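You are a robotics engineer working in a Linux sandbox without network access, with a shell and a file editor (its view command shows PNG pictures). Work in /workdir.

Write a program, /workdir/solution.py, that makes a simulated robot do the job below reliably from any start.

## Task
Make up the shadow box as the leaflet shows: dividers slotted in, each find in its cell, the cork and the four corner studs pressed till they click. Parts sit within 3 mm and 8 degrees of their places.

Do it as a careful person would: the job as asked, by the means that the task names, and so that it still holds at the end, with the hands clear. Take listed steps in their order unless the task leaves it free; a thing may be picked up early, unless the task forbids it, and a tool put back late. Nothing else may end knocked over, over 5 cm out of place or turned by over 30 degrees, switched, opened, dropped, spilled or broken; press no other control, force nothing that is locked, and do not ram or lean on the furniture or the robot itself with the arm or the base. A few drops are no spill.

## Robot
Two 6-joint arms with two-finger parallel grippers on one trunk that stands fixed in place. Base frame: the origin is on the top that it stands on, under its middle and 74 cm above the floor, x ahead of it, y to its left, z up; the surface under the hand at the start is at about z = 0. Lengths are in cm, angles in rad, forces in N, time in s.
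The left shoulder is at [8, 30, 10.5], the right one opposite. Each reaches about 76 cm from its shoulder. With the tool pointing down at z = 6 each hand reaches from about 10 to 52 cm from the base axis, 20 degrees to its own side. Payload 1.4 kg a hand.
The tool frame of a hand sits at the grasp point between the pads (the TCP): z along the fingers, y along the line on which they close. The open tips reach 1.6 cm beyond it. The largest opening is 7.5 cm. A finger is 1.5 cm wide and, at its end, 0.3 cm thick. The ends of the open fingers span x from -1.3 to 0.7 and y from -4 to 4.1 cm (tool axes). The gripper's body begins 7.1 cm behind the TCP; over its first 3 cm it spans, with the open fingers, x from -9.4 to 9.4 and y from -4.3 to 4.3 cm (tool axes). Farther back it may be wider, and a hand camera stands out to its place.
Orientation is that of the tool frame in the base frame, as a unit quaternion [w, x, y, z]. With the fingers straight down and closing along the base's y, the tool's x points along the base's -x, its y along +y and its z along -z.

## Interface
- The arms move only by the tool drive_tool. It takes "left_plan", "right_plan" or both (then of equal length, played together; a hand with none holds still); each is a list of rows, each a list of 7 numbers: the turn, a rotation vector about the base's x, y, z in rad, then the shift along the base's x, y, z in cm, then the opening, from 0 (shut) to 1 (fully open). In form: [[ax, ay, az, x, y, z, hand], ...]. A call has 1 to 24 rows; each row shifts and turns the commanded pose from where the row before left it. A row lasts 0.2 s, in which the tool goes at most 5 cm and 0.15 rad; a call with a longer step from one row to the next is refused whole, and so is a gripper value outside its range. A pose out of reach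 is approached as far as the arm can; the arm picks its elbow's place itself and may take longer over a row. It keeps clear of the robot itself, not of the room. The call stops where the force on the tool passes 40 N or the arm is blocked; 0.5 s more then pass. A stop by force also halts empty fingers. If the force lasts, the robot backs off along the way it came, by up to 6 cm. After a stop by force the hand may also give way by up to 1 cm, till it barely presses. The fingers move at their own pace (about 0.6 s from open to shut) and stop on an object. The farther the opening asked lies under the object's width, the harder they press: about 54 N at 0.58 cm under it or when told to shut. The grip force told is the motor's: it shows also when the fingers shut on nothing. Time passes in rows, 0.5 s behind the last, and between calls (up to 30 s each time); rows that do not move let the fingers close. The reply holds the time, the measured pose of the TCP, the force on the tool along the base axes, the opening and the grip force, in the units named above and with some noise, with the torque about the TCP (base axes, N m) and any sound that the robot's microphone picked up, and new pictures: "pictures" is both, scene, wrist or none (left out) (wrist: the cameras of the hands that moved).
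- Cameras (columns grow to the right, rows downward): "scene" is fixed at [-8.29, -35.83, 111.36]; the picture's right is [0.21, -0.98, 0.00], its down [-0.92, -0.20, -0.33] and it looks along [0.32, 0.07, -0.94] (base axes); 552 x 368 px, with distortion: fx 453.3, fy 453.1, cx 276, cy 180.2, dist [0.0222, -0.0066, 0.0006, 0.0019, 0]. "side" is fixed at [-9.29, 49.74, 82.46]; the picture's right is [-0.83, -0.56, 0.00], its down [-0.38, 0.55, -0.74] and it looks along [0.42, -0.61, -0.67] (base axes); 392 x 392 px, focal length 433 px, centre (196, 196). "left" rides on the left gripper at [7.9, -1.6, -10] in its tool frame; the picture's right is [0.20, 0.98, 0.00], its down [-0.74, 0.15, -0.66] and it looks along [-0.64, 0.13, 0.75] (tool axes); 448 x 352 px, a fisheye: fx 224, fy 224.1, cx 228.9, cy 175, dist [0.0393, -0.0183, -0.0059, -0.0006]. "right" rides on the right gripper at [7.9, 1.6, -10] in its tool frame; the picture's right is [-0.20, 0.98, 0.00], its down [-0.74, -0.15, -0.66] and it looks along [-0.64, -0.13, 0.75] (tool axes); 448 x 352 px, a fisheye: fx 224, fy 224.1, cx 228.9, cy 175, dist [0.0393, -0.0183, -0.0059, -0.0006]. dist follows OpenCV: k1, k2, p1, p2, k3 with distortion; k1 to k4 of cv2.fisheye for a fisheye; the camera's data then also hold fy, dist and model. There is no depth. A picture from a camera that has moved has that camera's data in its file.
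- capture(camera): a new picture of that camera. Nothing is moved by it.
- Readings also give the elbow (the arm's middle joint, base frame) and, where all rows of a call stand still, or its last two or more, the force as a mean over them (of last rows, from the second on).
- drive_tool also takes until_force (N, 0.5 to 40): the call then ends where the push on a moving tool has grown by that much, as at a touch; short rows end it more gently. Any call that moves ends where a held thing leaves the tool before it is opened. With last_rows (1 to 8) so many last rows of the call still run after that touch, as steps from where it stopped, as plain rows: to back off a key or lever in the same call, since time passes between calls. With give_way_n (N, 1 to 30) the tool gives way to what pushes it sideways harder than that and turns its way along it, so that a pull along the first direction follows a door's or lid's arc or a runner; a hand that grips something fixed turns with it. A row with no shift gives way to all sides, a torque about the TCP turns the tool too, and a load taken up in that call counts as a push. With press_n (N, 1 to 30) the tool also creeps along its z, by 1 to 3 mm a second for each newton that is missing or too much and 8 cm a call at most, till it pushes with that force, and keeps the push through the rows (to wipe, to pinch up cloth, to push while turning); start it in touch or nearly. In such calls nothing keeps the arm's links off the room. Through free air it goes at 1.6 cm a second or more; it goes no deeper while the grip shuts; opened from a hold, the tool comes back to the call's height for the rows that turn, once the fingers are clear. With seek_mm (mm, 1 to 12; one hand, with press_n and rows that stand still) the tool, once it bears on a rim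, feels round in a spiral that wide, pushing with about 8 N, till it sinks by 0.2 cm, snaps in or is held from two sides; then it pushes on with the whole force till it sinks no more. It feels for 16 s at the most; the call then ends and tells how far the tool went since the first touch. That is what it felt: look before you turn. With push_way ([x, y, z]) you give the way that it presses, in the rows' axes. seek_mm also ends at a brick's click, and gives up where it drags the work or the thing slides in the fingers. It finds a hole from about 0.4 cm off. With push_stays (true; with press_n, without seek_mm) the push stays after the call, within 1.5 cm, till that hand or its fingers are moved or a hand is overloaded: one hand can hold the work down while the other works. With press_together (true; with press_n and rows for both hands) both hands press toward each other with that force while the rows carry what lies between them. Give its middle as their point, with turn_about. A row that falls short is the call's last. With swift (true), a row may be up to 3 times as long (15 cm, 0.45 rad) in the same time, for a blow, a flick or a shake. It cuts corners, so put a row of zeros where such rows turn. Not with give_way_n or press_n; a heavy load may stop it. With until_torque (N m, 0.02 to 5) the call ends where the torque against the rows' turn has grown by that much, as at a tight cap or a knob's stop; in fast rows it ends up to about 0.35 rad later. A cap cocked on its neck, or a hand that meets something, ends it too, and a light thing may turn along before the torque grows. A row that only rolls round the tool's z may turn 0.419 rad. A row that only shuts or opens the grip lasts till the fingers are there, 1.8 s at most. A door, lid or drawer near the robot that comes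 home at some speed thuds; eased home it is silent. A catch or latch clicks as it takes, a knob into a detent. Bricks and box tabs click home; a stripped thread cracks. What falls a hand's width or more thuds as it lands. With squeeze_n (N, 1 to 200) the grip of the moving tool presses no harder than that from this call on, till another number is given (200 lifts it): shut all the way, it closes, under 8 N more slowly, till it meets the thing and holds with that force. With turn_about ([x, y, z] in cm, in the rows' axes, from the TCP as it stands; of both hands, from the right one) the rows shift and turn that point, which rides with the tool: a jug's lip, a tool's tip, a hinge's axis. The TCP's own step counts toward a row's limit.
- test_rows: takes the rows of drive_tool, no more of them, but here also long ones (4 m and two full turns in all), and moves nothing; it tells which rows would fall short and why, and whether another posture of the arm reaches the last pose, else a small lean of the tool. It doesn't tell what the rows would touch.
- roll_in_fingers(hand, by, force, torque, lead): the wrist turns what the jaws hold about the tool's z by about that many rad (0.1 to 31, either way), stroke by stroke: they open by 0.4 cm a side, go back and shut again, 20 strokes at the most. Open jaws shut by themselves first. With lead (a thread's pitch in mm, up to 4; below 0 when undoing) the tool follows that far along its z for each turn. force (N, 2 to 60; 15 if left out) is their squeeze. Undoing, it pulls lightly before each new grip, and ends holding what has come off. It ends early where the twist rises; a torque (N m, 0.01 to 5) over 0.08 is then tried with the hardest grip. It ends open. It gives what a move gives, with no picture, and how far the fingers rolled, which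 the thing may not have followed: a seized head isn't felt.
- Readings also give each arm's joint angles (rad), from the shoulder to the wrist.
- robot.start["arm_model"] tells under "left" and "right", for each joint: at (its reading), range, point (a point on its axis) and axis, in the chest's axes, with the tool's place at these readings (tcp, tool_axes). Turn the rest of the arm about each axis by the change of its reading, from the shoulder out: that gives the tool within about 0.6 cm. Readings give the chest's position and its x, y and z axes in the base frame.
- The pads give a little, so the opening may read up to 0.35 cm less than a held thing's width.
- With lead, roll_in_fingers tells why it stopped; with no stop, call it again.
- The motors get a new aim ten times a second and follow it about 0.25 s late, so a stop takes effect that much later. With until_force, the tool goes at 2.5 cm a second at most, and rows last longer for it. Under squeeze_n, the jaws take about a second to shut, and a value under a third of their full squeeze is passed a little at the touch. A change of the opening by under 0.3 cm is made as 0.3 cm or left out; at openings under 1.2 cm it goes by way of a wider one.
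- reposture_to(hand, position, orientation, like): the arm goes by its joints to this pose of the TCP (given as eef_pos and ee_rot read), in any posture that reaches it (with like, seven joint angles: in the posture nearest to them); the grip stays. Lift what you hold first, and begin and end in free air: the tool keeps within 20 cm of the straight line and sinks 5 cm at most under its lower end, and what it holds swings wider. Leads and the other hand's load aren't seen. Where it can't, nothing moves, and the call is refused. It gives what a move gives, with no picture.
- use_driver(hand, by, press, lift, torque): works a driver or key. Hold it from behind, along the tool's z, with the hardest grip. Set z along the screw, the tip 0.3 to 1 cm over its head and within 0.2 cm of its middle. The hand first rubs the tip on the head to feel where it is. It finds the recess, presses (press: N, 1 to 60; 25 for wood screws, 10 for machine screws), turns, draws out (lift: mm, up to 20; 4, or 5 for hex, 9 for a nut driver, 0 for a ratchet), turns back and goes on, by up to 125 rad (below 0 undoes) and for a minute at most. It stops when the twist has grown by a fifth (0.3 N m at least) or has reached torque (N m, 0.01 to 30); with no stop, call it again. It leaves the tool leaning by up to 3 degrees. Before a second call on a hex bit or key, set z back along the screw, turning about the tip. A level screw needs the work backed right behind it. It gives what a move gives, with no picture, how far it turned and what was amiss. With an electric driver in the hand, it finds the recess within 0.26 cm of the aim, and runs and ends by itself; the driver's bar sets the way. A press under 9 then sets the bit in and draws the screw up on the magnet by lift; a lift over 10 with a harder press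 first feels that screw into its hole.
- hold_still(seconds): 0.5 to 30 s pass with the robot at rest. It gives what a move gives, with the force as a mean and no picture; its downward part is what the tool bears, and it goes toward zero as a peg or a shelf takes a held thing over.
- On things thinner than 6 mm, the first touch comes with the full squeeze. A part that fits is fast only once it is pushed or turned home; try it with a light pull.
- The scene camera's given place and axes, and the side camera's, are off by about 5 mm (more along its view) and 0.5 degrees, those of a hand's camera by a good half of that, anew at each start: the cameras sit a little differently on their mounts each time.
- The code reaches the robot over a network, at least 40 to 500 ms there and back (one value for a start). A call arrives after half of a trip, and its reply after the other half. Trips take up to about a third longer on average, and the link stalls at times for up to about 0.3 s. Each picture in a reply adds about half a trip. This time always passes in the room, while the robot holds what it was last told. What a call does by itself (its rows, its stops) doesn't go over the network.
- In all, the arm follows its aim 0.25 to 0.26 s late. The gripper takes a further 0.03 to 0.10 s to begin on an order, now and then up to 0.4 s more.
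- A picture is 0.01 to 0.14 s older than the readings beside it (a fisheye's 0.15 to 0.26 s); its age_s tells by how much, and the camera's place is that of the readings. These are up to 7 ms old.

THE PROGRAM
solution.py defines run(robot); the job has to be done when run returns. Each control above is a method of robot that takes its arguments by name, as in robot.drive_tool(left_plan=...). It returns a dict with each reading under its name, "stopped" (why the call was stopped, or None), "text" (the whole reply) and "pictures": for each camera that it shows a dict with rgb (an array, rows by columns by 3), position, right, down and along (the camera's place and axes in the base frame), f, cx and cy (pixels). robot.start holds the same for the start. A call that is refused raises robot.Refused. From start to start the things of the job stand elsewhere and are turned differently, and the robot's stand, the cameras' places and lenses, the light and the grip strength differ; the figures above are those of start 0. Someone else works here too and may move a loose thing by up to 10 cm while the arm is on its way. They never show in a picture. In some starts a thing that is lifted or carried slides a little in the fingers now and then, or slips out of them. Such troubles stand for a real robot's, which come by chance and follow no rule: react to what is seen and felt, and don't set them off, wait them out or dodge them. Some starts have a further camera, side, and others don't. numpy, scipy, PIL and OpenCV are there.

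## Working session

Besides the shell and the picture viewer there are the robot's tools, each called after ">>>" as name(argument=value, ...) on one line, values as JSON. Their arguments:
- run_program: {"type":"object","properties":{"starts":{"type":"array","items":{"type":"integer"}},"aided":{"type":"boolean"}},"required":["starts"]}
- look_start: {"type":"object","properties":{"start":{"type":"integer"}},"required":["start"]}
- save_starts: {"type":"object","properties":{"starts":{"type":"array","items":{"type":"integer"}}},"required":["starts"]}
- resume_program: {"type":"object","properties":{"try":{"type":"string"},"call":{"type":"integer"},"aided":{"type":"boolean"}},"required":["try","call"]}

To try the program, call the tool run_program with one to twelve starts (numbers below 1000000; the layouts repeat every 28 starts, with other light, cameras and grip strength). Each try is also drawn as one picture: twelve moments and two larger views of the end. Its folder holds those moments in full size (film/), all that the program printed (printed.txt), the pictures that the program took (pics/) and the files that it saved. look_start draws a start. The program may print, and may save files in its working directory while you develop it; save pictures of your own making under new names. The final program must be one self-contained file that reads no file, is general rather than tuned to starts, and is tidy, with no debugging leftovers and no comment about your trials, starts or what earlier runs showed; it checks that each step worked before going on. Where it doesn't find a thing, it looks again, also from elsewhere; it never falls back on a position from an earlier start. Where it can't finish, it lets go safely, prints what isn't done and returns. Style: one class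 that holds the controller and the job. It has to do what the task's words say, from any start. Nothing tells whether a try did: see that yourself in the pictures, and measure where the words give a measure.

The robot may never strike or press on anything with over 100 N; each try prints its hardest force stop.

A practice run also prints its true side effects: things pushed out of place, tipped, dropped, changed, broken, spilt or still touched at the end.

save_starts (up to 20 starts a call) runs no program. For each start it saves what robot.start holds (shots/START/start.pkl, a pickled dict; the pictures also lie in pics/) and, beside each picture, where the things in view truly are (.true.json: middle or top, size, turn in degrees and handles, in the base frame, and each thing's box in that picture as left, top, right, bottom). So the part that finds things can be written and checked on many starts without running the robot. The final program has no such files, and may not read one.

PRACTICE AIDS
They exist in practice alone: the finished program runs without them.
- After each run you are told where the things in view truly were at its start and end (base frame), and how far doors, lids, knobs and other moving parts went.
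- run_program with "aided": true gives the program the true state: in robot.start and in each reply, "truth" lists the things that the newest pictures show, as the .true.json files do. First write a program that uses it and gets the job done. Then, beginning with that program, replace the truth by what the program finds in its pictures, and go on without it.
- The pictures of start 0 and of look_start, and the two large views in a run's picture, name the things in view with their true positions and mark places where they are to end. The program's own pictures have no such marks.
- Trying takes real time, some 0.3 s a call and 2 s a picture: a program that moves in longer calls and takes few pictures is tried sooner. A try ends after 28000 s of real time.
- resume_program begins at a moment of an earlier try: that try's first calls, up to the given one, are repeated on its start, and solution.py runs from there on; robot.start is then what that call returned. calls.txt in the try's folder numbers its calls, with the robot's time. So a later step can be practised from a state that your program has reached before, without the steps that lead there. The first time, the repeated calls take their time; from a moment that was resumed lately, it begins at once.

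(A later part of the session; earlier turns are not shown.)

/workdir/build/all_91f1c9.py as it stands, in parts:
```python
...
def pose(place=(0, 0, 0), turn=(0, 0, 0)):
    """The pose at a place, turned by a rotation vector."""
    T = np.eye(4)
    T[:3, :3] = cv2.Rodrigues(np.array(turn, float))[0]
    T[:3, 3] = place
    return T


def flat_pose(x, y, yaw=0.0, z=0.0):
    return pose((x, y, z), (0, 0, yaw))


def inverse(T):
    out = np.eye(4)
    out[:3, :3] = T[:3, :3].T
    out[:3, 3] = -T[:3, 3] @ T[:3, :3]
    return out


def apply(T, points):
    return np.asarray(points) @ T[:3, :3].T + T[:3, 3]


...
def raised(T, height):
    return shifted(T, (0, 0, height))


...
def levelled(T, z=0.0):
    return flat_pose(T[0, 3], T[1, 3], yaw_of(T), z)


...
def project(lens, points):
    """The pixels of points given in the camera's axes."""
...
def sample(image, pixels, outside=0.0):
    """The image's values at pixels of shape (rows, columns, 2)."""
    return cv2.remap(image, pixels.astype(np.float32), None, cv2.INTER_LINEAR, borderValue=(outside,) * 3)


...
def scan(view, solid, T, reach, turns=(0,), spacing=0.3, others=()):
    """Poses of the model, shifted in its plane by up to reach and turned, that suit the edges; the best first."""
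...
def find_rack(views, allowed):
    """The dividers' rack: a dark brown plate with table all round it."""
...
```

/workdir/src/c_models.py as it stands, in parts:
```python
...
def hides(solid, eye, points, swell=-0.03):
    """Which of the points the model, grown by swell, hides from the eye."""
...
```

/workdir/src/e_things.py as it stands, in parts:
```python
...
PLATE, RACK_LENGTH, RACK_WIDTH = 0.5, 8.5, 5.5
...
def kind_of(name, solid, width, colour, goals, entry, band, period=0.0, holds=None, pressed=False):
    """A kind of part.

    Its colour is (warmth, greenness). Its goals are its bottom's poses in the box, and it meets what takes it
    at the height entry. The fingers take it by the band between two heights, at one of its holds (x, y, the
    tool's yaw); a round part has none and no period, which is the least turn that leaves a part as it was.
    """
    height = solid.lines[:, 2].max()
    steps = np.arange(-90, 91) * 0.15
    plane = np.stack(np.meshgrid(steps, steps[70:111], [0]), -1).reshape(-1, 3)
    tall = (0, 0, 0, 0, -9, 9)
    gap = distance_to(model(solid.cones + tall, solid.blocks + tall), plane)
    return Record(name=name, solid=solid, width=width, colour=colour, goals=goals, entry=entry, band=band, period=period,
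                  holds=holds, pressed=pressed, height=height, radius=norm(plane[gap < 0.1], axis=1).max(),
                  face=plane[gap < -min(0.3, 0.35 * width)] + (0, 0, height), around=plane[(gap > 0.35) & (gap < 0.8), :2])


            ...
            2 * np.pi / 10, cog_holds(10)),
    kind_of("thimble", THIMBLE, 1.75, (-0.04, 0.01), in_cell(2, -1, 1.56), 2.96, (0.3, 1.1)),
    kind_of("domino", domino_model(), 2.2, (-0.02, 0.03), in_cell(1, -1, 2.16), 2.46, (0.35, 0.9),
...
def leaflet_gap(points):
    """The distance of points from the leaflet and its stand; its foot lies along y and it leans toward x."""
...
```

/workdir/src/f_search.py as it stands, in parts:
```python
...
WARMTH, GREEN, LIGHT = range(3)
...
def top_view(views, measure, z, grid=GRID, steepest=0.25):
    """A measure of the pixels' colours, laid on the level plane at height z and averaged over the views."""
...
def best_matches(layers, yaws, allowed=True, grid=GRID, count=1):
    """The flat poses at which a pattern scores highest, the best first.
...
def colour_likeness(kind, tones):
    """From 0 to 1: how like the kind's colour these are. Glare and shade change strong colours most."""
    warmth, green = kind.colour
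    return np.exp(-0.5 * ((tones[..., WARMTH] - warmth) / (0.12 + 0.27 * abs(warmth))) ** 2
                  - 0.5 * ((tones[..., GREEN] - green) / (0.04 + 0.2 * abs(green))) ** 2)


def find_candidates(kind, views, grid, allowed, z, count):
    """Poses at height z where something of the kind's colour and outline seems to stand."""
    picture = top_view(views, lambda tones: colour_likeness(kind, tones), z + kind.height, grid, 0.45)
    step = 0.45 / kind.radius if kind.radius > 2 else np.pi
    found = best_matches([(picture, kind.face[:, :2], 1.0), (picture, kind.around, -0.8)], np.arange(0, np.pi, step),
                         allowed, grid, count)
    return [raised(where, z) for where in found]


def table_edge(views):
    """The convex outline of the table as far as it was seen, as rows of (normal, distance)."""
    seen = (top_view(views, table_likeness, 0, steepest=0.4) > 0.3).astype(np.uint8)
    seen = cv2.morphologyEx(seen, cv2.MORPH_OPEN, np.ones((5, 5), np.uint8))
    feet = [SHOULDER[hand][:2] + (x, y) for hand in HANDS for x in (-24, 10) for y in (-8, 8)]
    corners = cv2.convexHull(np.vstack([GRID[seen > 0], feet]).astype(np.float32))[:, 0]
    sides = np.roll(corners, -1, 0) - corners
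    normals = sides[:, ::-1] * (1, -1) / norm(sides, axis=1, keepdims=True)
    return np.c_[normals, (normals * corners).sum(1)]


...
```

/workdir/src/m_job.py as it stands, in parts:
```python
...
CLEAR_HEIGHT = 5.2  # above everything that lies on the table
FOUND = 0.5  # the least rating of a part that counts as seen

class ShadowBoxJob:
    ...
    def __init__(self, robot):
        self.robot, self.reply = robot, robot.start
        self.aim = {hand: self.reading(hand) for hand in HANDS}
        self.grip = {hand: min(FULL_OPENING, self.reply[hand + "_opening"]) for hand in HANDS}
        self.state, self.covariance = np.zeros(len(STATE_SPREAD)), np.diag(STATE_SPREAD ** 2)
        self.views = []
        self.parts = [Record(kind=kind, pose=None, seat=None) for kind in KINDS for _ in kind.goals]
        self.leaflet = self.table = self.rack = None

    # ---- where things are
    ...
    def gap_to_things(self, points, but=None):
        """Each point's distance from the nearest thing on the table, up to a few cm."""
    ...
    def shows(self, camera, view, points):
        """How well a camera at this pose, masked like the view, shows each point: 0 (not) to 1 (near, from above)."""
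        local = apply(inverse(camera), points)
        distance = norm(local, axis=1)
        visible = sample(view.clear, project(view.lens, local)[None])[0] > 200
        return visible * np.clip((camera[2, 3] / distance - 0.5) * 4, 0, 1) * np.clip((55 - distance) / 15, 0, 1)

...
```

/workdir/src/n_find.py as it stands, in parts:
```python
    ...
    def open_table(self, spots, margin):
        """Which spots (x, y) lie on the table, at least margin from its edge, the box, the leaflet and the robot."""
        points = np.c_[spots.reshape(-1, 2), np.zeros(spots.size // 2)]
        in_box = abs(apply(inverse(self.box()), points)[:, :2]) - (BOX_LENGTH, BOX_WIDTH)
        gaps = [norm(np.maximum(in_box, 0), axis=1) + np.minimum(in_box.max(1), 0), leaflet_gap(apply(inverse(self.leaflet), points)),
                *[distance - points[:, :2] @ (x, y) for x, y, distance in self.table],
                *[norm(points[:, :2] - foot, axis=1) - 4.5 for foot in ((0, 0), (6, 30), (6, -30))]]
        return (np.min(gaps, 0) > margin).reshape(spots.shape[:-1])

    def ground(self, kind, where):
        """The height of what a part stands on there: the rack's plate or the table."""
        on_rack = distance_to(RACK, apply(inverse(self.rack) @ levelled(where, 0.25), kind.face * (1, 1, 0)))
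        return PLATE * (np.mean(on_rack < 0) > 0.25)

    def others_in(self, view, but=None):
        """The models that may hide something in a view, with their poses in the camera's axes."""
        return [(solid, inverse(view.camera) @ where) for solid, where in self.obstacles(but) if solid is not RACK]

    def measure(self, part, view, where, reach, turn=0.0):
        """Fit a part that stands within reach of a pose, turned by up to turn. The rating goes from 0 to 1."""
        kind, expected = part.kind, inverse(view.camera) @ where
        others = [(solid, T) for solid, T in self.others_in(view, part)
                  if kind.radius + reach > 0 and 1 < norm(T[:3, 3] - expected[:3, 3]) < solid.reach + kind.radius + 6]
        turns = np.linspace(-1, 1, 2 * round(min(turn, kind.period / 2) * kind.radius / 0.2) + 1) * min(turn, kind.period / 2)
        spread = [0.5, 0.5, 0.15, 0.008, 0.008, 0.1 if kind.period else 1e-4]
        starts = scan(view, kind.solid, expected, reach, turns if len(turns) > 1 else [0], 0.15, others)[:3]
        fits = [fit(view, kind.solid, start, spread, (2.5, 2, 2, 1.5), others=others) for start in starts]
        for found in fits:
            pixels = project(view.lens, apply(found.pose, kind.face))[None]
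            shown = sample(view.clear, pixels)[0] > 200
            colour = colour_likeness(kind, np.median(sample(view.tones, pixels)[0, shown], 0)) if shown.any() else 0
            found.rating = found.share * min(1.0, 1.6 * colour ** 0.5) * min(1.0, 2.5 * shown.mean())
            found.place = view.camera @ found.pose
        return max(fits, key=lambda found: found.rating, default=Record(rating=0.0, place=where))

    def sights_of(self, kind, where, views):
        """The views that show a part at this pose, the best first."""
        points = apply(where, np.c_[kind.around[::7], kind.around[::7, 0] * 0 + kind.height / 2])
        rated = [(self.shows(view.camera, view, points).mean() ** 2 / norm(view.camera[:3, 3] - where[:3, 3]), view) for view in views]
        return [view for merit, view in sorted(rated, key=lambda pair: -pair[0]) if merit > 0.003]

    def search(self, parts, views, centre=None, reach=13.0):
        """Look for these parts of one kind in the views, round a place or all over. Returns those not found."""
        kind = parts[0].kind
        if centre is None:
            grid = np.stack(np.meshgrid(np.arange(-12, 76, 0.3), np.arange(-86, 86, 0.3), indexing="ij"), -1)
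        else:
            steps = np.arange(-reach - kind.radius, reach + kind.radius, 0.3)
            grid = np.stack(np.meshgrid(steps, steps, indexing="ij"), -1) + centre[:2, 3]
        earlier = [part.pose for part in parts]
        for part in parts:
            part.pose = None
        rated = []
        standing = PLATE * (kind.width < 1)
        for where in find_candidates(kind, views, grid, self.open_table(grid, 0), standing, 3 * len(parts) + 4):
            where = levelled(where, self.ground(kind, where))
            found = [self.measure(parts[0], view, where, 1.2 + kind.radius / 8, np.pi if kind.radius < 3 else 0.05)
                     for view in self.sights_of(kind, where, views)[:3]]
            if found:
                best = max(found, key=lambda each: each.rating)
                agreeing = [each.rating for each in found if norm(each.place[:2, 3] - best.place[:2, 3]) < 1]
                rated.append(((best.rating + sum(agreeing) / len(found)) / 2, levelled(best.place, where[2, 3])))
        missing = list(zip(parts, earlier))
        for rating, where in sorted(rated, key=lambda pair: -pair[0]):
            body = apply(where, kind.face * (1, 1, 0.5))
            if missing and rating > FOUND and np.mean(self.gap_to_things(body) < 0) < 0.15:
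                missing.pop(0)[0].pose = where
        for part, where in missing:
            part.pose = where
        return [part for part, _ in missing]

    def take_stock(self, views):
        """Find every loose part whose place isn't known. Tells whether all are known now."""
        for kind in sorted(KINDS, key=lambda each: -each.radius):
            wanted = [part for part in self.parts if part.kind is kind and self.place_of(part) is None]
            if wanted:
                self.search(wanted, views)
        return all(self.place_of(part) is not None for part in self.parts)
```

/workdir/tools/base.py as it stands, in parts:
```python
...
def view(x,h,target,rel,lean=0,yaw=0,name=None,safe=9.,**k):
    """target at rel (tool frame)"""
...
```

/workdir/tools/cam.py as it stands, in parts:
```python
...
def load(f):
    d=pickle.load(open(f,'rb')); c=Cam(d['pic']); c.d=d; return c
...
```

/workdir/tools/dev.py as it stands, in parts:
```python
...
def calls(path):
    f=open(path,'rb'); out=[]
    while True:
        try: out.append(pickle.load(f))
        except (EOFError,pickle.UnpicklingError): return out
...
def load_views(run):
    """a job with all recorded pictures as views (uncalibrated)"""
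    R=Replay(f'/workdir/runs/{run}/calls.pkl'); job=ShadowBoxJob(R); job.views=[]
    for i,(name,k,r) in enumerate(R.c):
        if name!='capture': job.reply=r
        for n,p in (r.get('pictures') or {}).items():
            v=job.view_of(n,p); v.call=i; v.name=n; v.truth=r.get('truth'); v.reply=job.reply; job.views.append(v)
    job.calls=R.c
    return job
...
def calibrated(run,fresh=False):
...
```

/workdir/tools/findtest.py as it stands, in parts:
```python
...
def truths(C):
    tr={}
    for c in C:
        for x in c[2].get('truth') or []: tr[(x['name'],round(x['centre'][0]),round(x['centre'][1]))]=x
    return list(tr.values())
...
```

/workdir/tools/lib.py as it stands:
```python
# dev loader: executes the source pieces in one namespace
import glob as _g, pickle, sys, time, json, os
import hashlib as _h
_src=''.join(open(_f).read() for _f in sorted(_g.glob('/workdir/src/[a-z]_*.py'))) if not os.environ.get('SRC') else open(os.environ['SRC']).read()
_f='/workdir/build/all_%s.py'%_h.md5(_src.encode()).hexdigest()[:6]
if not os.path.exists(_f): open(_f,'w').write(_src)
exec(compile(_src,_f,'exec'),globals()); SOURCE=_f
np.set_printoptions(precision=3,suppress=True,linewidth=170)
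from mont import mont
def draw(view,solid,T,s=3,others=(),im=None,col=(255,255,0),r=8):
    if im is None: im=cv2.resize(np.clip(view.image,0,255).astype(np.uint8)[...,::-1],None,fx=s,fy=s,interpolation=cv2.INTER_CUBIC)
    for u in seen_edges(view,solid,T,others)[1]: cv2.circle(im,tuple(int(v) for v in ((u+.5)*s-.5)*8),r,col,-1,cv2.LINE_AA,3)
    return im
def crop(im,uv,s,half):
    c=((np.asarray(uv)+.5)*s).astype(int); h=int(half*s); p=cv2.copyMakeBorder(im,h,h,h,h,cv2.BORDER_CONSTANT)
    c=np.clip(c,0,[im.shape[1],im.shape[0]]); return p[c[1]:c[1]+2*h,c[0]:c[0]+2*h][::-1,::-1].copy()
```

```bash
cd /workdir; python - <<'E'
import re
p='src/n_find.py'; s=open(p).read()
a=s.index("    def measure("); b=s.index("    def sights_of(")
s=s[:a]+'''    def measure(self, part, view, where, reach, turn=0.0):
        """Fit a part that stands within reach of a pose, turned by up to turn. The rating goes from 0 to 1."""
        kind, expected = part.kind, inverse(view.camera) @ where
        others = [(solid, T) for solid, T in self.others_in(view, part)
                  if 1 < norm(T[:3, 3] - expected[:3, 3]) < solid.reach + kind.radius + 6]
        turn = min(turn, kind.period / 2)
        turns = np.linspace(-turn, turn, 2 * round(turn * kind.radius / 0.2) + 1)
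        spread = [0.5, 0.5, 0.15, 0.008, 0.008, 0.1 if kind.period else 1e-4]
        starts = scan(view, kind.solid, expected, reach, turns if len(turns) > 1 else [0], 0.15, others)[:3]
        fits = [fit(view, kind.solid, start, spread, (2.5, 2, 2, 1.5), others=others) for start in starts]
        for found in fits:
            found.rating = found.share * looks_like(kind, view, found.pose)
            if where[2, 3] < PLATE / 2:
                found.rating *= stands_on_table(kind, view, found.pose, others)
            found.place = view.camera @ found.pose
        return max(fits, key=lambda found: found.rating, default=Record(rating=0.0, place=where))

'''+s[b:]
s=s.replace('''        for where in find_candidates(kind, views, grid, self.open_table(grid, 0), standing, 3 * len(parts) + 4):
''','''        allowed = self.open_table(grid, 0) & (top_view(views, table_likeness, 0, grid, 0.45) != 0)
        for where in find_candidates(kind, views, grid, allowed, standing, 2 * len(parts) + 3):
''')
s=s.replace("if missing and rating > FOUND and","if missing and rating > GLIMPSED and")
open(p,'w').write(s)
p='src/f_search.py'; s=open(p).read()
a=s.index("def find_candidates("); b=s.index("def table_edge(")
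s=s[:a]+'''def tones_at(view, points):
    """The colours of those points, given in the camera's axes, that the picture shows."""
    pixels = project(view.lens, points)[None]
    return sample(view.tones, pixels)[0, sample(view.clear, pixels)[0] > 200]


def looks_like(kind, view, T):
    """From 0 to 1: whether the top of a part at pose T in the camera's axes shows, and in the kind's colour."""
    tones = tones_at(view, apply(T, kind.face))
    if not len(tones):
        return 0.0
    return min(1.0, 1.6 * colour_likeness(kind, np.median(tones, 0)) ** 0.5) * min(1.0, 2.5 * len(tones) / len(kind.face))


def stands_on_table(kind, view, T, others):
    """From 0 to 1: whether the table shows round a part at pose T in the camera's axes."""
    points = apply(T, np.c_[kind.around, np.zeros(len(kind.around))])
    for solid, where in [(kind.solid, T), *others]:
        back = inverse(where)
        points = points[~hides(solid, back[:3, 3], apply(back, points), 0.2)]
    tones = tones_at(view, points) if len(points) else points
    return min(1.0, 0.3 + 1.2 * np.mean(tones[:, GREEN] > 0.085) * np.mean(abs(tones[:, WARMTH]) < 0.35)) if len(tones) else 0.8


def find_candidates(kind, views, grid, allowed, count):
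    """Poses on the table or the rack where something of the kind's colour and outline seems to stand."""
    z = PLATE * kind.racked
    picture = top_view(views, lambda tones: colour_likeness(kind, tones), z + kind.height, grid, 0.45)
    layers = [(picture, kind.face[:, :2], 1.0), (picture, kind.around, -0.8)]
    if not kind.racked:
        layers.append((top_view(views, table_likeness, 0, grid, 0.45), kind.around * (1 + 0.6 / kind.radius), 0.2))
    found = best_matches(layers, np.arange(0, np.pi, 0.45 / kind.radius if kind.radius > 2 else np.pi), allowed, grid, count)
    return [raised(where, z) for where in found]


'''+s[b:]
open(p,'w').write(s)
p='src/n_find.py'; s=open(p).read()
s=s.replace('''        standing = PLATE * (kind.width < 1)
        allowed = self.open_table(grid, 0) & (top_view(views, table_likeness, 0, grid, 0.45) != 0)
        for where in find_candidates(kind, views, grid, allowed, standing, 2 * len(parts) + 3):
''','''        for where in find_candidates(kind, views, grid, self.open_table(grid, 0), 2 * len(parts) + 3):
''')
s=s.replace("        return PLATE * (np.mean(on_rack < 0) > 0.25)","        return PLATE * (kind.racked and np.mean(on_rack < 0) > 0.25)")
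open(p,'w').write(s)
p='src/e_things.py'; s=open(p).read()
s=s.replace("holds=holds, pressed=pressed, height=height,","holds=holds, pressed=pressed, racked=width < 1, height=height,")
open(p,'w').write(s)
p='src/m_job.py'; s=open(p).read()
s=s.replace("FOUND = 0.5  # the least rating of a part that counts as seen","GLIMPSED, FOUND = 0.3, 0.5  # the least ratings of a part seen from afar and from near by")
open(p,'w').write(s)
E
(python tools/findtest.py 011_start0 011_start1 011_start2 011_start3 > /tmp/a.txt 2>&1 &  python tools/findtest.py 012_start4 012_start5 012_start8 012_start9 >/tmp/b.txt 2>&1; wait); cat /tmp/a.txt /tmp/b.txt
```

```text
011_start0 True cpu 39 rack [28.  8.] 93
 | long divider 0.5/0 [.87,.64] | short divider 0.5/0 0.5/0 0.4/0 [.98,.9,.9,.68] | bottle 0.4 [.78,.03] | teal spool 0.2 [.92,.07] | red spool 0.2 [.92,.0] | cork 0.3 [.88,.51] | large bead 0.2 [.82,.12] | large cog 0.4/2 [.97,.11] | small bead 0.1 [.94,.09] | small cog 0.1/2 [.96,.31] | thimble 0.1 [.84,.6] | domino 0.3/0 [.87,.56] | mask 0.3/0 [.66,.32] | corner stud 6,6 47,18 27,-2 10,-12 [.86,.8,.74,.64,.37]
011_start1 True cpu 42 rack [29. 18.] 87
 | long divider 0.4/-1 [.83,.68] | short divider 0.2/-1 0.5/-1 0.4/-2 [.95,.89,.85,.77] | bottle 0.7 [.86,.1] | teal spool 0.7 [.84,.1] | red spool 1.3 [.98,.0] | cork 0.7 [.93,.63] | large bead 1.1 [.86] | large cog 1.1/0 [.86,.18] | small bead 1.0 [.92,.16] | small cog 1.5/1 [1.0,.34] | thimble 0.5 [.8,.43] | domino 0.9/-2 [.96,.49] | mask 1.2/-1 [.64,.34] | corner stud 39,7 43,19 45,-5 33,8 [.89,.82,.82,.79,.45]
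011_start2 True cpu 38 rack [26. 39.] 93
 | long divider 2.1/2 [.87,.78] | short divider 2.3/3 2.1/3 2.1/3 [.94,.94,.9,.88] | bottle 1.3 [.83,.09] | teal spool 1.6 [.65,.1] | red spool 1.2 [.95,.01] | cork 1.1 [.85,.35] | large bead 1.0 [.81] | large cog 1.2/5 [.95,.11] | small bead 0.9 [.74,.12] | small cog 1.6/5 [.99,.46] | thimble 0.2 [.79,.28] | domino 0.5/3 [.97,.49] | mask 0.7/3 [.4,.17] | corner stud 31,29 46,42 45,49 16,26 [.98,.83,.79,.78,.68]
011_start3 True cpu 46 rack [28. 44.] 87
 | long divider 0.4/1 [.89,.86] | short divider 0.7/1 0.6/1 0.4/1 [.95,.9,.87,.85] | bottle 0.4 [.73,.0] | teal spool 0.9 [.91,.25] | red spool 0.7 [.94,.0] | cork 0.9 [.89,.41] | large bead 0.6 [.89] | large cog 0.8/2 [.89,.2] | small bead 0.7 [.87,.12] | small cog 0.5/3 [.92,.33] | thimble 48.8 [.57,.52] | domino 0.8/1 [.95,.5] | mask 0.9/-5 [.39,.33] | corner stud 38,22 32,58 37,54 42,49 [.84,.66,.61,.58,.46]
012_start4 True cpu 41 rack [24. 23.] 93
 | long divider 0.5/-1 [.94,.94] | short divider 0.5/-1 0.4/-1 0.5/-1 [.93,.91,.89,.88] | bottle 0.9 [.82,.13] | teal spool 0.8 [.9,.07] | red spool 0.7 [.9,.38] | cork 0.9 [.95,.64] | large bead 1.0 [.95,.47] | large cog 0.7/1 [.95,.15] | small bead 0.7 [.89,.06] | small cog 0.7/0 [.9,.43] | thimble 0.6 [.77,.42] | domino 0.1/-1 [.97,.55] | mask 0.3/0 [.71,.44] | corner stud 33,9 45,18 26,12 32,34 [.92,.9,.84,.82,.57]
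012_start5 True cpu 43 rack [30. 28.] 84
 | long divider 1.7/-3 [.84,.67] | short divider 1.6/-3 2.0/-3 1.5/-3 [.97,.95,.94,.9] | bottle 2.8 [.9,.3] | teal spool 1.8 [.91,.2] | red spool 0.7 [.87,.0] | cork 0.9 [.89,.41] | large bead 1.8 [.93,.22] | large cog 1.5/-1 [.84,.12] | small bead 0.2 [.79,.11] | small cog 0.7/0 [.99,.38] | thimble 1.2 [.81,.47] | domino 2.3/-3 [.95,.56] | mask 0.6/-1 [.69,.33] | corner stud 49,19 34,16 49,30 6,10 [.74,.74,.69,.64,.46]
012_start8 True cpu 43 rack [28. 18.] 87
 | long divider 0.2/-2 [.84,.48] | short divider 0.1/-2 0.6/-2 0.2/-2 [.96,.9,.86,.81] | bottle 1.2 [.84,.06] | teal spool 1.2 [.93,.07] | red spool 2.2 [.95,.27] | cork 1.7 [.9,.48] | large bead 1.3 [.97] | large cog 1.4/-1 [.97,.09] | small bead 1.8 [.94,.13] | small cog 2.2/3 [.91,.52] | thimble 0.9 [.75,.44] | domino 0.6/-2 [.94,.45] | mask 1.5/-1 [.85,.3] | corner stud 43,-13 26,32 41,22 49,24 [.93,.88,.81,.8,.47]
012_start9 True cpu 45 rack [30. 38.] 87
 | long divider 1.4/-1 [.91,.74] | short divider 1.4/-1 1.4/-1 1.3/-1 [.95,.95,.94,.91] | bottle 1.0 [.68,.19] | teal spool 1.1 [.97,.21] | red spool 0.4 [.9,.14] | cork 0.5 [.94,.61] | large bead 0.6 [.91] | large cog 0.5/1 [.94,.09] | small bead 0.8 [.93,.09] | small cog 0.8/2 [.94,.33] | thimble 0.6 [.79,.56] | domino 0.7/-1 [.91,.52] | mask 0.7/-2 [.68,.35] | corner stud 31,27 39,27 46,42 39,17 [.86,.83,.82,.81,.42]
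```

```bash
cd /workdir; cat > /tmp/t.py <<'E'
import sys; sys.path.insert(0,'/workdir/tools')
from findtest import *
job=calibrated('011_start3'); views=[v for v in job.views[:23] if v.hand]
job.rack=find_rack(views,job.open_table(GRID,4))
x=[x for x in truths(job.calls) if x['name']=='thimble'][0]; print(x)
part=[p for p in job.parts if p.kind.name=='thimble'][0]; k=part.kind
grid = np.stack(np.meshgrid(np.arange(-12, 76, 0.3), np.arange(-86, 86, 0.3), indexing="ij"), -1)
ims=[]
for w in [flat_pose(*x['centre'][:2])]+find_candidates(k,views,grid,job.open_table(grid,0),5):
    r=[]
    for v in job.sights_of(k,w,views)[:3]:
        f=job.measure(part,v,w,1.3); r.append(round(f.rating,2))
        if len(r)<3: ims.append(crop(draw(v,k.solid,f.pose,4,r=5),project(v.lens,f.pose[:3,3]),4,20))
    print(w[:2,3],r)
while len(ims)%6: ims.append(ims[0]*0)
cv2.imwrite('v/a.png',np.vstack([np.hstack(ims[i:i+6]) for i in range(0,len(ims),6)]))
E
python /tmp/t.py
```

```text
{'name': 'thimble', 'centre': [50.2, -6.9, 1.1], 'size': [1.8, 1.7, 2.2], 'yaw': 161.0, 'tilt': 0, 'foot_top_z': [0.0, 2.2]}
[50.2 -6.9] [np.float32(0.62), np.float32(0.75), np.float32(0.73)]
[9.9 4.6] [np.float32(0.64), np.float32(0.54), np.float32(0.0)]
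[ 1.5 -4.4] [np.float32(0.57)]
[-6.   0.1] []
[ 7.2 -5. ] [np.float32(0.39), np.float32(0.49), np.float32(0.44)]
[-2.4 10. ] [np.float32(0.01)]
```

```bash
cd /workdir; python - <<'E'
p='src/n_find.py'; s=open(p).read()
s=s.replace('''        for where in find_candidates(kind, views, grid, self.open_table(grid, 0), 2 * len(parts) + 3):
''','''        for count, where in enumerate(find_candidates(kind, views, grid, self.open_table(grid, 0), 2 * len(parts) + 16)):
            if count > 2 * len(parts) and sum(rating > 0.7 for rating, _ in rated) >= len(parts) + kind.racked:
                break
''')
s=s.replace('''*[norm(points[:, :2] - foot, axis=1) - 4.5 for foot in ((0, 0), (6, 30), (6, -30))]]''','''*[norm(points[:, :2] - foot, axis=1) - 5.5 for foot in ((0, 0), (6, 30), (6, -30))]]''')
open(p,'w').write(s)
E
sed -i 's/ + kind.racked:/:/' src/n_find.py
(python tools/findtest.py 011_start3 011_start2 > /tmp/a.txt 2>&1 &  python tools/findtest.py 012_start4 012_start5 >/tmp/b.txt 2>&1; wait); cat /tmp/a.txt /tmp/b.txt
```

```text
011_start3 True cpu 53 rack [28. 44.] 87
 | long divider 0.4/1 [.89,.86] | short divider 0.7/1 0.6/1 0.4/1 [.95,.9,.87,.85] | bottle 0.4 [.73] | teal spool 0.9 [.91,.25] | red spool 0.7 [.94,.0] | cork 0.9 [.89,.27] | large bead 0.6 [.89] | large cog 0.8/2 [.89,.2] | small bead 0.7 [.87,.12] | small cog 0.5/3 [.92,.33] | thimble 13.0 [.61,.52] | domino 0.8/1 [.95,.5] | mask 0.9/-5 [.39,.33] | corner stud 38,22 32,58 37,54 42,49 [.84,.66,.61,.58,.46]
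011_start2 True cpu 51 rack [26. 39.] 93
 | long divider 2.1/2 [.87,.78] | short divider 2.3/3 2.1/3 2.1/3 [.94,.94,.9,.88] | bottle 1.3 [.83,.09] | teal spool 1.6 [.65,.1] | red spool 1.2 [.95,.0] | cork 1.1 [.85,.18] | large bead 1.0 [.81] | large cog 1.2/5 [.95,.07] | small bead 0.9 [.74,.06] | small cog 1.6/5 [.99,.46] | thimble 0.2 [.79,.25] | domino 0.5/3 [.97,.49] | mask 0.7/3 [.4,.36] | corner stud 31,29 46,42 45,49 16,26 [.98,.83,.79,.78,.68]
012_start4 False cpu 32 rack [24. 23.] 93
 | long divider 0.5/-1 [.94,.94] | short divider 0.5/-1 0.4/-1 NONE [.93,.91,.89,.88] | bottle 0.9 [.82] | teal spool 0.8 [.9,.07] | red spool 0.7 [.9,.38] | cork 0.9 [.95,.27] | large bead 1.0 [.95,.25] | large cog 0.7/1 [.95,.15] | small bead 0.7 [.89,.04] | small cog 0.7/0 [.9,.39] | thimble 0.6 [.77,.42] | domino 0.1/-1 [.97,.55] | mask 0.3/0 [.71,.44] | corner stud 33,9 45,18 26,12 32,34 [.92,.9,.84,.82,.57]
012_start5 True cpu 55 rack [30. 28.] 84
 | long divider 1.7/-3 [.84,.67] | short divider 1.6/-3 2.0/-3 1.5/-3 [.97,.95,.94,.9] | bottle 2.8 [.9,.3] | teal spool 1.8 [.91,.2] | red spool 0.7 [.87,.0] | cork 0.9 [.89] | large bead 1.8 [.93,.22] | large cog 1.5/-1 [.84,.08] | small bead 0.2 [.79,.09] | small cog 0.7/0 [.99,.38] | thimble 1.2 [.81,.47] | domino 2.3/-3 [.95,.56] | mask 0.6/-1 [.69,.33] | corner stud 49,19 34,16 49,30 6,10 [.74,.74,.69,.64,.46]
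```

```bash
cd /workdir; cat > /tmp/t.py <<'E'
import sys; sys.path.insert(0,'/workdir/tools')
from findtest import *
job=calibrated('011_start3'); views=[v for v in job.views[:23] if v.hand]
job.rack=find_rack(views,job.open_table(GRID,4))
x=[x for x in truths(job.calls) if x['name']=='thimble'][0]
part=[p for p in job.parts if p.kind.name=='thimble'][0]; k=part.kind
ims=[]; w=flat_pose(*x['centre'][:2])
print(job.open_table(np.array([x['centre'][:2]]),0), leaflet_gap(apply(inverse(job.leaflet),w[None,:3,3])))
for v in job.sights_of(k,w,views)[:4]:
    f=job.measure(part,v,w,1.3); print(f.rating,f.share,f.place[:3,3],np.median(tones_at(v,apply(f.pose,k.face)),0))
    ims.append(crop(draw(v,k.solid,f.pose,4,r=5),project(v.lens,f.pose[:3,3]),4,25))
cv2.imwrite('v/a.png',np.hstack(ims))
E
python /tmp/t.py
```

```text
[ True] [6.413]
0.6221022 0.6646462 [50.666 -6.311  0.023] [ 0.058  0.063 -0.108]
0.75032204 0.7777778 [50.743 -6.15   0.038] [ 0.065  0.059 -0.088]
0.73040795 0.73040795 [50.379 -7.246  0.012] [0.013 0.065 0.064]
0.7173891 0.7173891 [50.753 -6.821  0.011] [0.024 0.056 0.057]
```

```bash
cd /workdir; python - <<'E'
p='src/n_find.py'; s=open(p).read()
a=s.index("    def search("); b=s.index("    def take_stock(")
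s=s[:a]+'''    def rate_candidate(self, part, where, views):
        """The rating and the pose of a part near this pose, by the views that show it best."""
        kind = part.kind
        where = levelled(where, self.ground(kind, where))
        found = [self.measure(part, view, where, 1.2 + kind.radius / 8, np.pi if kind.radius < 3 else 0.05)
                 for view in self.sights_of(kind, where, views)[:3]]
        if not found:
            return 0.0, where
        best = max(found, key=lambda each: each.rating)
        agreeing = sum(each.rating for each in found if norm(each.place[:2, 3] - best.place[:2, 3]) < 1)
        return (best.rating + agreeing / len(found)) / 2 * (1.6 if kind.solid.drawn else 1), levelled(best.place, where[2, 3])

    def assign(self, parts, rated):
        """Put the parts at the best of the rated poses that are free. Returns the least of their ratings."""
        ratings = []
        for part in parts:
            part.pose = None
        for rating, where in sorted(rated, key=lambda pair: -pair[0]):
            body = apply(where, parts[0].kind.face * (1, 1, 0.5))
            if len(ratings) < len(parts) and rating > GLIMPSED and np.mean(self.gap_to_things(body) < 0.2) < 0.15:
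                parts[len(ratings)].pose = where
                ratings.append(rating)
        return ratings[-1] if len(ratings) == len(parts) else 0.0

    def search(self, parts, views, centre=None):
        """Look for these parts of one kind in the views, round a place or all over. Tells whether all were found."""
        kind = parts[0].kind
        if centre is None:
            grid = np.stack(np.meshgrid(np.arange(-12, 76, 0.3), np.arange(-86, 86, 0.3), indexing="ij"), -1)
        else:
            steps = np.arange(-13 - kind.radius, 13 + kind.radius, 0.3)
            grid = np.stack(np.meshgrid(steps, steps, indexing="ij"), -1) + centre[:2, 3]
        allowed = self.open_table(grid, 0)
        for wrong_kind, spot in self.mirages:
            allowed &= (wrong_kind is not kind) | (norm(grid - spot, axis=2) > 1.5)
        tried, rated, least = [], [], 0.0
        for some in [views] + [views[i::4] for i in range(4) if len(views) > max(i, 1)]:
            for where in find_candidates(kind, some, grid, allowed, 2 * len(parts) + 3):
                if all(norm(where[:2, 3] - other[:2, 3]) > 1 for other in tried):
                    tried.append(where)
                    self.assign(parts, [])
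                    rated.append(self.rate_candidate(parts[0], where, views))
                    least = self.assign(parts, rated)
                    if least > 0.72 and len(tried) > 2 * len(parts) - 1:
                        return True
            if least > 0.62:
                break
        return least > 0

'''+s[b:]
open(p,'w').write(s)
p='src/f_search.py'; s=open(p).read()
s=s.replace("z + kind.height, grid, 0.45)","z + kind.height * 0.7, grid, 0.45)")
open(p,'w').write(s)
p='src/e_things.py'; s=open(p).read()
s=s.replace('THIMBLE, 1.75, (-0.04, 0.01)','THIMBLE, 1.75, (0.0, 0.035)')
open(p,'w').write(s)
p='src/m_job.py'; s=open(p).read()
s=s.replace("        self.leaflet = self.table = self.rack = None\n","        self.mirages = []  # (kind, spot) where a part seemed to be and wasn't\n        self.leaflet = self.table = self.rack = None\n")
open(p,'w').write(s)
E
(python tools/findtest.py 011_start3 011_start2 011_start1 011_start0 > /tmp/a.txt 2>&1 &  python tools/findtest.py 012_start4 012_start5 012_start8 012_start9 >/tmp/b.txt 2>&1; wait); cat /tmp/a.txt /tmp/b.txt | sed 's/ | / |/g; s/divider/d/g'
```

```text
011_start3 True cpu 43 rack [28. 44.] 87
 |long d 0.5/1 [.86,.41] |short d 0.7/1 0.6/1 0.4/1 [.95,.9,.88,.71] |bottle 0.4 [.73,.0] |teal spool 0.9 [.91,.29] |red spool 0.7 [.94,.0] |cork 0.9 [.89,.0] |large bead 0.6 [.89,.0] |large cog 0.8/2 [.89,.2] |small bead 0.7 [.87,.87] |small cog 0.5/3 [.92,.32] |thimble 0.9 [.75,.0] |domino 0.8/0 [.95,.49] |mask 0.9/-1 [.63,.53] |corner stud 38,22 32,58 37,54 41,49 [.84,.66,.61,.56,.52]
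011_start2 True cpu 32 rack [26. 39.] 93
 |long d 2.1/2 [.87,.35] |short d 2.3/3 2.1/3 2.2/3 [.94,.9,.9,.61] |bottle 1.4 [.84,.09] |teal spool 1.6 [.76,.09] |red spool 1.2 [.95,.0] |cork 1.1 [.85,.18] |large bead 1.0 [.81,.0] |large cog 1.2/5 [.95,.06] |small bead 0.9 [.74,.06] |small cog 1.6/5 [.99,.27] |thimble 0.2 [.77,.68] |domino 0.5/3 [.97,.49] |mask 0.7/3 [.65,.32] |corner stud 31,29 46,42 45,49 16,26 [.93,.83,.79,.78,.68]
011_start1 True cpu 31 rack [29. 18.] 87
 |long d 0.4/-1 [.83,.0] |short d 0.3/-2 0.4/-2 0.5/-1 [.95,.85,.83,.66] |bottle 0.7 [.86,.1] |teal spool 0.7 [.86,.03] |red spool 1.3 [.97,.0] |cork 0.7 [.93,.63] |large bead 1.1 [.86,.0] |large cog 1.1/0 [.86,.14] |small bead 1.0 [.92,.14] |small cog 1.5/1 [1.0,.49] |thimble 0.5 [.8,.52] |domino 0.9/-2 [.96,.47] |mask 1.2/-1 [1.03,.54] |corner stud 39,7 43,19 45,-5 33,8 [.89,.85,.82,.79,.44]
011_start0 True cpu 29 rack [28.  8.] 93
 |long d 0.5/0 [.87,.59] |short d 0.5/0 0.5/0 0.4/0 [.98,.9,.9,.68] |bottle 0.4 [.78,.12] |teal spool 0.2 [.92,.07] |red spool 0.2 [.92,.0] |cork 0.3 [.88,.51] |large bead 0.2 [.82,.0] |large cog 0.4/2 [.97,.05] |small bead 0.1 [.94,.09] |small cog 0.1/2 [.96,.0] |thimble 0.1 [.84,.57] |domino 0.3/0 [.87,.5] |mask 0.3/1 [1.05,.5] |corner stud 6,6 47,18 27,-2 10,-12 [.86,.8,.74,.64,.58]
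012_start4 True cpu 34 rack [24. 23.] 93
 |long d 0.5/-1 [.94,.4] |short d 0.5/-1 0.5/-1 0.5/-1 [.93,.89,.82,.59] |bottle 0.9 [.82,.13] |teal spool 0.8 [.9,.08] |red spool 0.7 [.9,.0] |cork 0.9 [.95,.45] |large bead 1.0 [.95,.25] |large cog 0.7/1 [.95,.15] |small bead 0.7 [.89,.04] |small cog 0.7/0 [.9,.39] |thimble 0.6 [.77,.42] |domino 0.1/-2 [.97,.42] |mask 0.3/0 [1.13,.58] |corner stud 33,9 45,18 26,12 32,34 [.92,.9,.84,.82,.52]
012_start5 True cpu 28 rack [30. 28.] 84
 |long d 1.7/-3 [.85,.84] |short d 1.6/-3 2.0/-3 1.5/-3 [.97,.95,.95,.71] |bottle 2.8 [.9,.36] |teal spool 1.8 [.91,.02] |red spool 0.7 [.87,.0] |cork 0.9 [.89,.0] |large bead 1.8 [.93,.0] |large cog 1.5/-1 [.84,.08] |small bead 0.2 [.79,.09] |small cog 0.7/0 [.99,.0] |thimble 1.2 [.82,.49] |domino 2.3/-3 [.95,.25] |mask 0.6/-1 [1.11,.53] |corner stud 34,16 49,19 49,30 6,10 [.77,.74,.69,.64,.61]
012_start8 True cpu 27 rack [28. 18.] 87
 |long d 0.2/-2 [.84,.3] |short d 0.1/-2 0.6/-2 0.2/-2 [.96,.9,.81,.55] |bottle 1.2 [.84,.06] |teal spool 1.2 [.93,.07] |red spool 2.2 [.95,.0] |cork 1.7 [.9,.0] |large bead 1.3 [.97,.0] |large cog 1.4/-1 [.97,.09] |small bead 1.8 [.94,.13] |small cog 2.2/3 [.91,.3] |thimble 0.9 [.75,.5] |domino 0.6/-2 [.94,.23] |mask 1.5/-1 [1.36,.48] |corner stud 43,-13 26,32 41,22 49,24 [.93,.88,.81,.8,.38]
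012_start9 True cpu 35 rack [30. 38.] 87
 |long d 1.4/-1 [.91,.0] |short d 1.4/-1 1.4/-1 1.3/-1 [.95,.95,.94,.22] |bottle 1.0 [.85,.0] |teal spool 1.1 [.97,.06] |red spool 0.4 [.9,.03] |cork 0.5 [.94,.51] |large bead 0.6 [.91,.0] |large cog 0.5/1 [.94,.03] |small bead 0.8 [.93,.08] |small cog 0.8/2 [.94,.33] |thimble 0.5 [.81,.27] |domino 0.7/-1 [.91,.24] |mask 0.7/-2 [1.09,.56] |corner stud 31,27 39,27 46,42 39,17 [.86,.83,.82,.81,.42]
```

```bash
cd /workdir; python - <<'E'
import sys; sys.path.insert(0,'/workdir/tools')
from dev import *
seen=set()
for run in ['011_start0','011_start1','011_start2','011_start3','012_start4','012_start5','012_start8','012_start9']:
    for n,k,r in calls(f'runs/{run}/calls.pkl'):
        t=r.get('text','')
        import re
        for l in t.split('\n'):
            key=re.sub(r'[-\d.]+','#',l)[:60]
            if key not in seen and not re.match(r'(left|right|chest)[_ ]',l): seen.add(key); print(repr(l[:260]), r.get('stopped'))
print(r.keys())
log=pickle.load(open('runs/013_start0/log.pkl','rb')); print([l[3] for l in log if 'short' in l[3]][0][:600])
E
```

```text
'time: 0.0' None
'taken' None
dict_keys(['stopped', 'text', 'taken', 'truth', 'pictures'])
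left hand would fall short: row 15, 16, 17, 18, 19, 20, 21, 22, 23, 24 (row 15: the arm would meet the robot's body; short by 0.8 cm and 0.07 rad; no clear posture reaches the last pose from here)
```

```bash
cd /workdir; python - <<'E'
import sys; sys.path.insert(0,'/workdir/tools')
from dev import *
C=calls('runs/012_start5/calls.pkl'); r=C[3][2]; print(r['text']); print({k:(v if k not in('text','truth','pictures') else '') for k,v in r.items()})
import glob
for f in glob.glob('runs/*/calls.pkl'):
    for n,k,r in calls(f):
        if r.get('stopped') or re.search('short|reach',r.get('text','')) if (re:=__import__('re')) else 0: print(f,n,r['stopped'],repr(r['text'][:200]))
E
```

```text
time: 13.0
left_eef_pos: [34.88, 30.01, 14.53]
left_ee_rot: [0.117, 0.724, -0.667, 0.128]
left_force: [0.0, 0.5, 0.5]
left_mean force: [-1.16, -0.59, -0.13]
left_wrist_torque: [0.0, 0.02, -0.01]
left_opening: 7.5
left_finger_force: 0.1
left_joint angles: [-0.337, 0.12, 0.0, 1.717, 1.393, 1.234, 1.302]
left_elbow: [10.91, 31.7, 36.7]
right_eef_pos: [39.21, -40.33, 50.78]
right_ee_rot: [0.72, 0.101, 0.678, -0.109]
right_force: [0.2, 1.3, 0.2]
right_mean force: [0.83, 0.35, 0.71]
right_wrist_torque: [0.02, 0.05, -0.01]
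right_opening: 7.5
right_finger_force: 0.0
right_joint angles: [-0.304, -0.34, 0.0, 1.337, 0.515, 1.567, -0.003]
right_elbow: [-0.49, -28.0, 35.41]
left joints allow a turn about the tool's z of: [3.491, -0.698]
chest position: [0.0, 0.01, 10.5]
chest axes: [[1.0, 0.0, 0.0], [0.0, 1.0, 0.0], [0.0, 0.0, 1.0]]
{'stopped': None, 'text': '', 'time': 13.0, 'left_eef_pos': [34.88, 30.01, 14.53], 'left_ee_rot': [0.117, 0.724, -0.667, 0.128], 'left_force': [0.0, 0.5, 0.5], 'left_mean force': [-1.16, -0.59, -0.13], 'left_wrist_torque': [0.0, 0.02, -0.01], 'left_opening': 7.5, 'left_finger_force': 0.1, 'left_joint angles': [-0.337, 0.12, 0.0, 1.717, 1.393, 1.234, 1.302], 'left_elbow': [10.91, 31.7, 36.7], 'right_eef_pos': [39.21, -40.33, 50.78], 'right_ee_rot': [0.72, 0.101, 0.678, -0.109], 'right_force': [0.2, 1.3, 0.2], 'right_mean force': [0.83, 0.35, 0.71], 'right_wrist_torque': [0.02, 0.05, -0.01], 'right_opening': 7.5, 'right_finger_force': 0.0, 'right_joint angles': [-0.304, -0.34, 0.0, 1.337, 0.515, 1.567, -0.003], 'right_elbow': [-0.49, -28.0, 35.41], "left joints allow a turn about the tool's z of": [3.491, -0.698], 'chest position': [0.0, 0.01, 10.5], 'chest axes': [[1.0, 0.0, 0.0], [0.0, 1.0, 0.0], [0.0, 0.0, 1.0]], 'truth': '', 'pictures': ''}
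runs/012_start4/calls.pkl drive_tool None 'time: 82.9\nleft_eef_pos: [12.09, 4.89, 9.68]\nleft_ee_rot: [-0.036, 0.927, 0.36, 0.102]\nleft_force: [1.7, 5.6, -0.7]\nleft_wrist_torque: [-0.12, 0.15, -0.18]\nleft_opening: 7.5\nleft_finger_force: 0.0\nlef'
runs/012_start4/calls.pkl drive_tool None 'time: 112.2\nleft_eef_pos: [16.23, 24.26, 7.72]\nleft_ee_rot: [-0.074, 0.135, 0.983, -0.104]\nleft_force: [0.0, -0.7, 0.4]\nleft_wrist_torque: [0.02, 0.02, 0.04]\nleft_opening: 7.5\nleft_finger_force: 0.1\nl'
runs/012_start4/calls.pkl drive_tool None 'time: 113.5\nleft_eef_pos: [16.12, 24.09, 7.72]\nleft_ee_rot: [-0.076, 0.144, 0.981, -0.104]\nleft_force: [0.4, 0.5, 0.6]\nleft_wrist_torque: [0.01, 0.03, -0.01]\nleft_opening: 7.5\nleft_finger_force: 0.0\nl'
runs/012_start4/calls.pkl drive_tool None 'time: 115.9\nleft_eef_pos: [14.46, 23.7, 7.05]\nleft_ee_rot: [0.064, -0.083, 0.993, 0.048]\nleft_force: [1.6, -1.4, 1.9]\nleft_wrist_torque: [-0.03, 0.03, 0.0]\nleft_opening: 7.5\nleft_finger_force: 0.0\nlef'
runs/012_start4/calls.pkl drive_tool None 'time: 157.8\nleft_eef_pos: [39.24, 40.29, 50.42]\nleft_ee_rot: [0.719, -0.1, 0.678, 0.114]\nleft_force: [2.0, -0.1, -1.2]\nleft_wrist_torque: [0.04, 0.02, 0.0]\nleft_opening: 7.5\nleft_finger_force: 0.0\nlef'
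runs/012_start4/calls.pkl drive_tool None 'time: 245.1\nleft_eef_pos: [39.05, 40.34, 50.67]\nleft_ee_rot: [0.722, -0.101, 0.675, 0.115]\nleft_force: [-0.5, -0.2, -0.4]\nleft_wrist_torque: [0.0, -0.01, 0.01]\nleft_opening: 7.5\nleft_finger_force: 0.0'
runs/012_start4/calls.pkl drive_tool None 'time: 246.4\nleft_eef_pos: [39.05, 40.34, 50.67]\nleft_ee_rot: [0.722, -0.101, 0.675, 0.115]\nleft_force: [0.2, 0.5, 0.8]\nleft_wrist_torque: [0.01, -0.01, 0.03]\nleft_opening: 7.5\nleft_finger_force: 0.0\nl'
runs/012_start4/calls.pkl drive_tool None 'time: 252.7\nleft_eef_pos: [39.04, 40.34, 50.68]\nleft_ee_rot: [0.722, -0.101, 0.675, 0.115]\nleft_force: [-0.1, 0.4, -0.4]\nleft_wrist_torque: [-0.01, 0.03, -0.01]\nleft_opening: 7.5\nleft_finger_force: 0.'
runs/012_start4/calls.pkl drive_tool None 'time: 254.8\nleft_eef_pos: [39.04, 40.34, 50.68]\nleft_ee_rot: [0.722, -0.101, 0.675, 0.115]\nleft_force: [-0.2, -0.1, -1.0]\nleft_wrist_torque: [0.0, 0.02, 0.0]\nleft_opening: 7.5\nleft_finger_force: 0.0\nl'
runs/012_start5/calls.pkl drive_tool None 'time: 115.5\nleft_eef_pos: [19.22, 29.59, 7.63]\nleft_ee_rot: [0.023, 0.113, 0.979, -0.167]\nleft_force: [0.6, 1.0, 0.1]\nleft_wrist_torque: [0.03, 0.02, -0.02]\nleft_opening: 7.5\nleft_finger_force: 0.1\nle'
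```

```bash
cd /workdir; python - <<'E'
import sys,re; sys.path.insert(0,'/workdir/tools')
from dev import *
for n,k,r in calls('runs/012_start4/calls.pkl'):
    for l in r.get('text','').split('\n'):
        if re.search('short|reach',l): print(l[:300])
E
```

```text
left hand out of reach, approached as far as the arm can: row 3 (row 3: the arm would meet the robot's body; short by 1.9 cm and 0.105 rad)
left hand out of reach, approached as far as the arm can: row 7 (row 7: the arm would meet the robot's body; short by 0.3 cm and 0.122 rad)
left hand out of reach, approached as far as the arm can: row 2 (row 2: the arm would meet the robot's body; short by 0.2 cm and 0.122 rad)
left hand out of reach, approached as far as the arm can: row 7 (row 7: the arm would meet the robot's body; short by 0.3 cm and 0.122 rad)
right hand out of reach, approached as far as the arm can: row 24 (row 24: the arm would meet the robot's body; short by 1.1 cm and 0.035 rad)
right hand out of reach, approached as far as the arm can: row 20 (row 20: the arm would meet the robot's body; short by 0.5 cm and 0.087 rad)
right hand out of reach, approached as far as the arm can: row 2 (row 2: the arm would meet the robot's body; short by 0.7 cm and 0.122 rad)
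right hand out of reach, approached as far as the arm can: row 6 (row 6: the arm would meet the robot's body; short by 0.4 cm and 0.14 rad)
right hand out of reach, approached as far as the arm can: row 6 (row 6: the arm would meet the robot's body; short by 2.1 cm and 0.105 rad)
```

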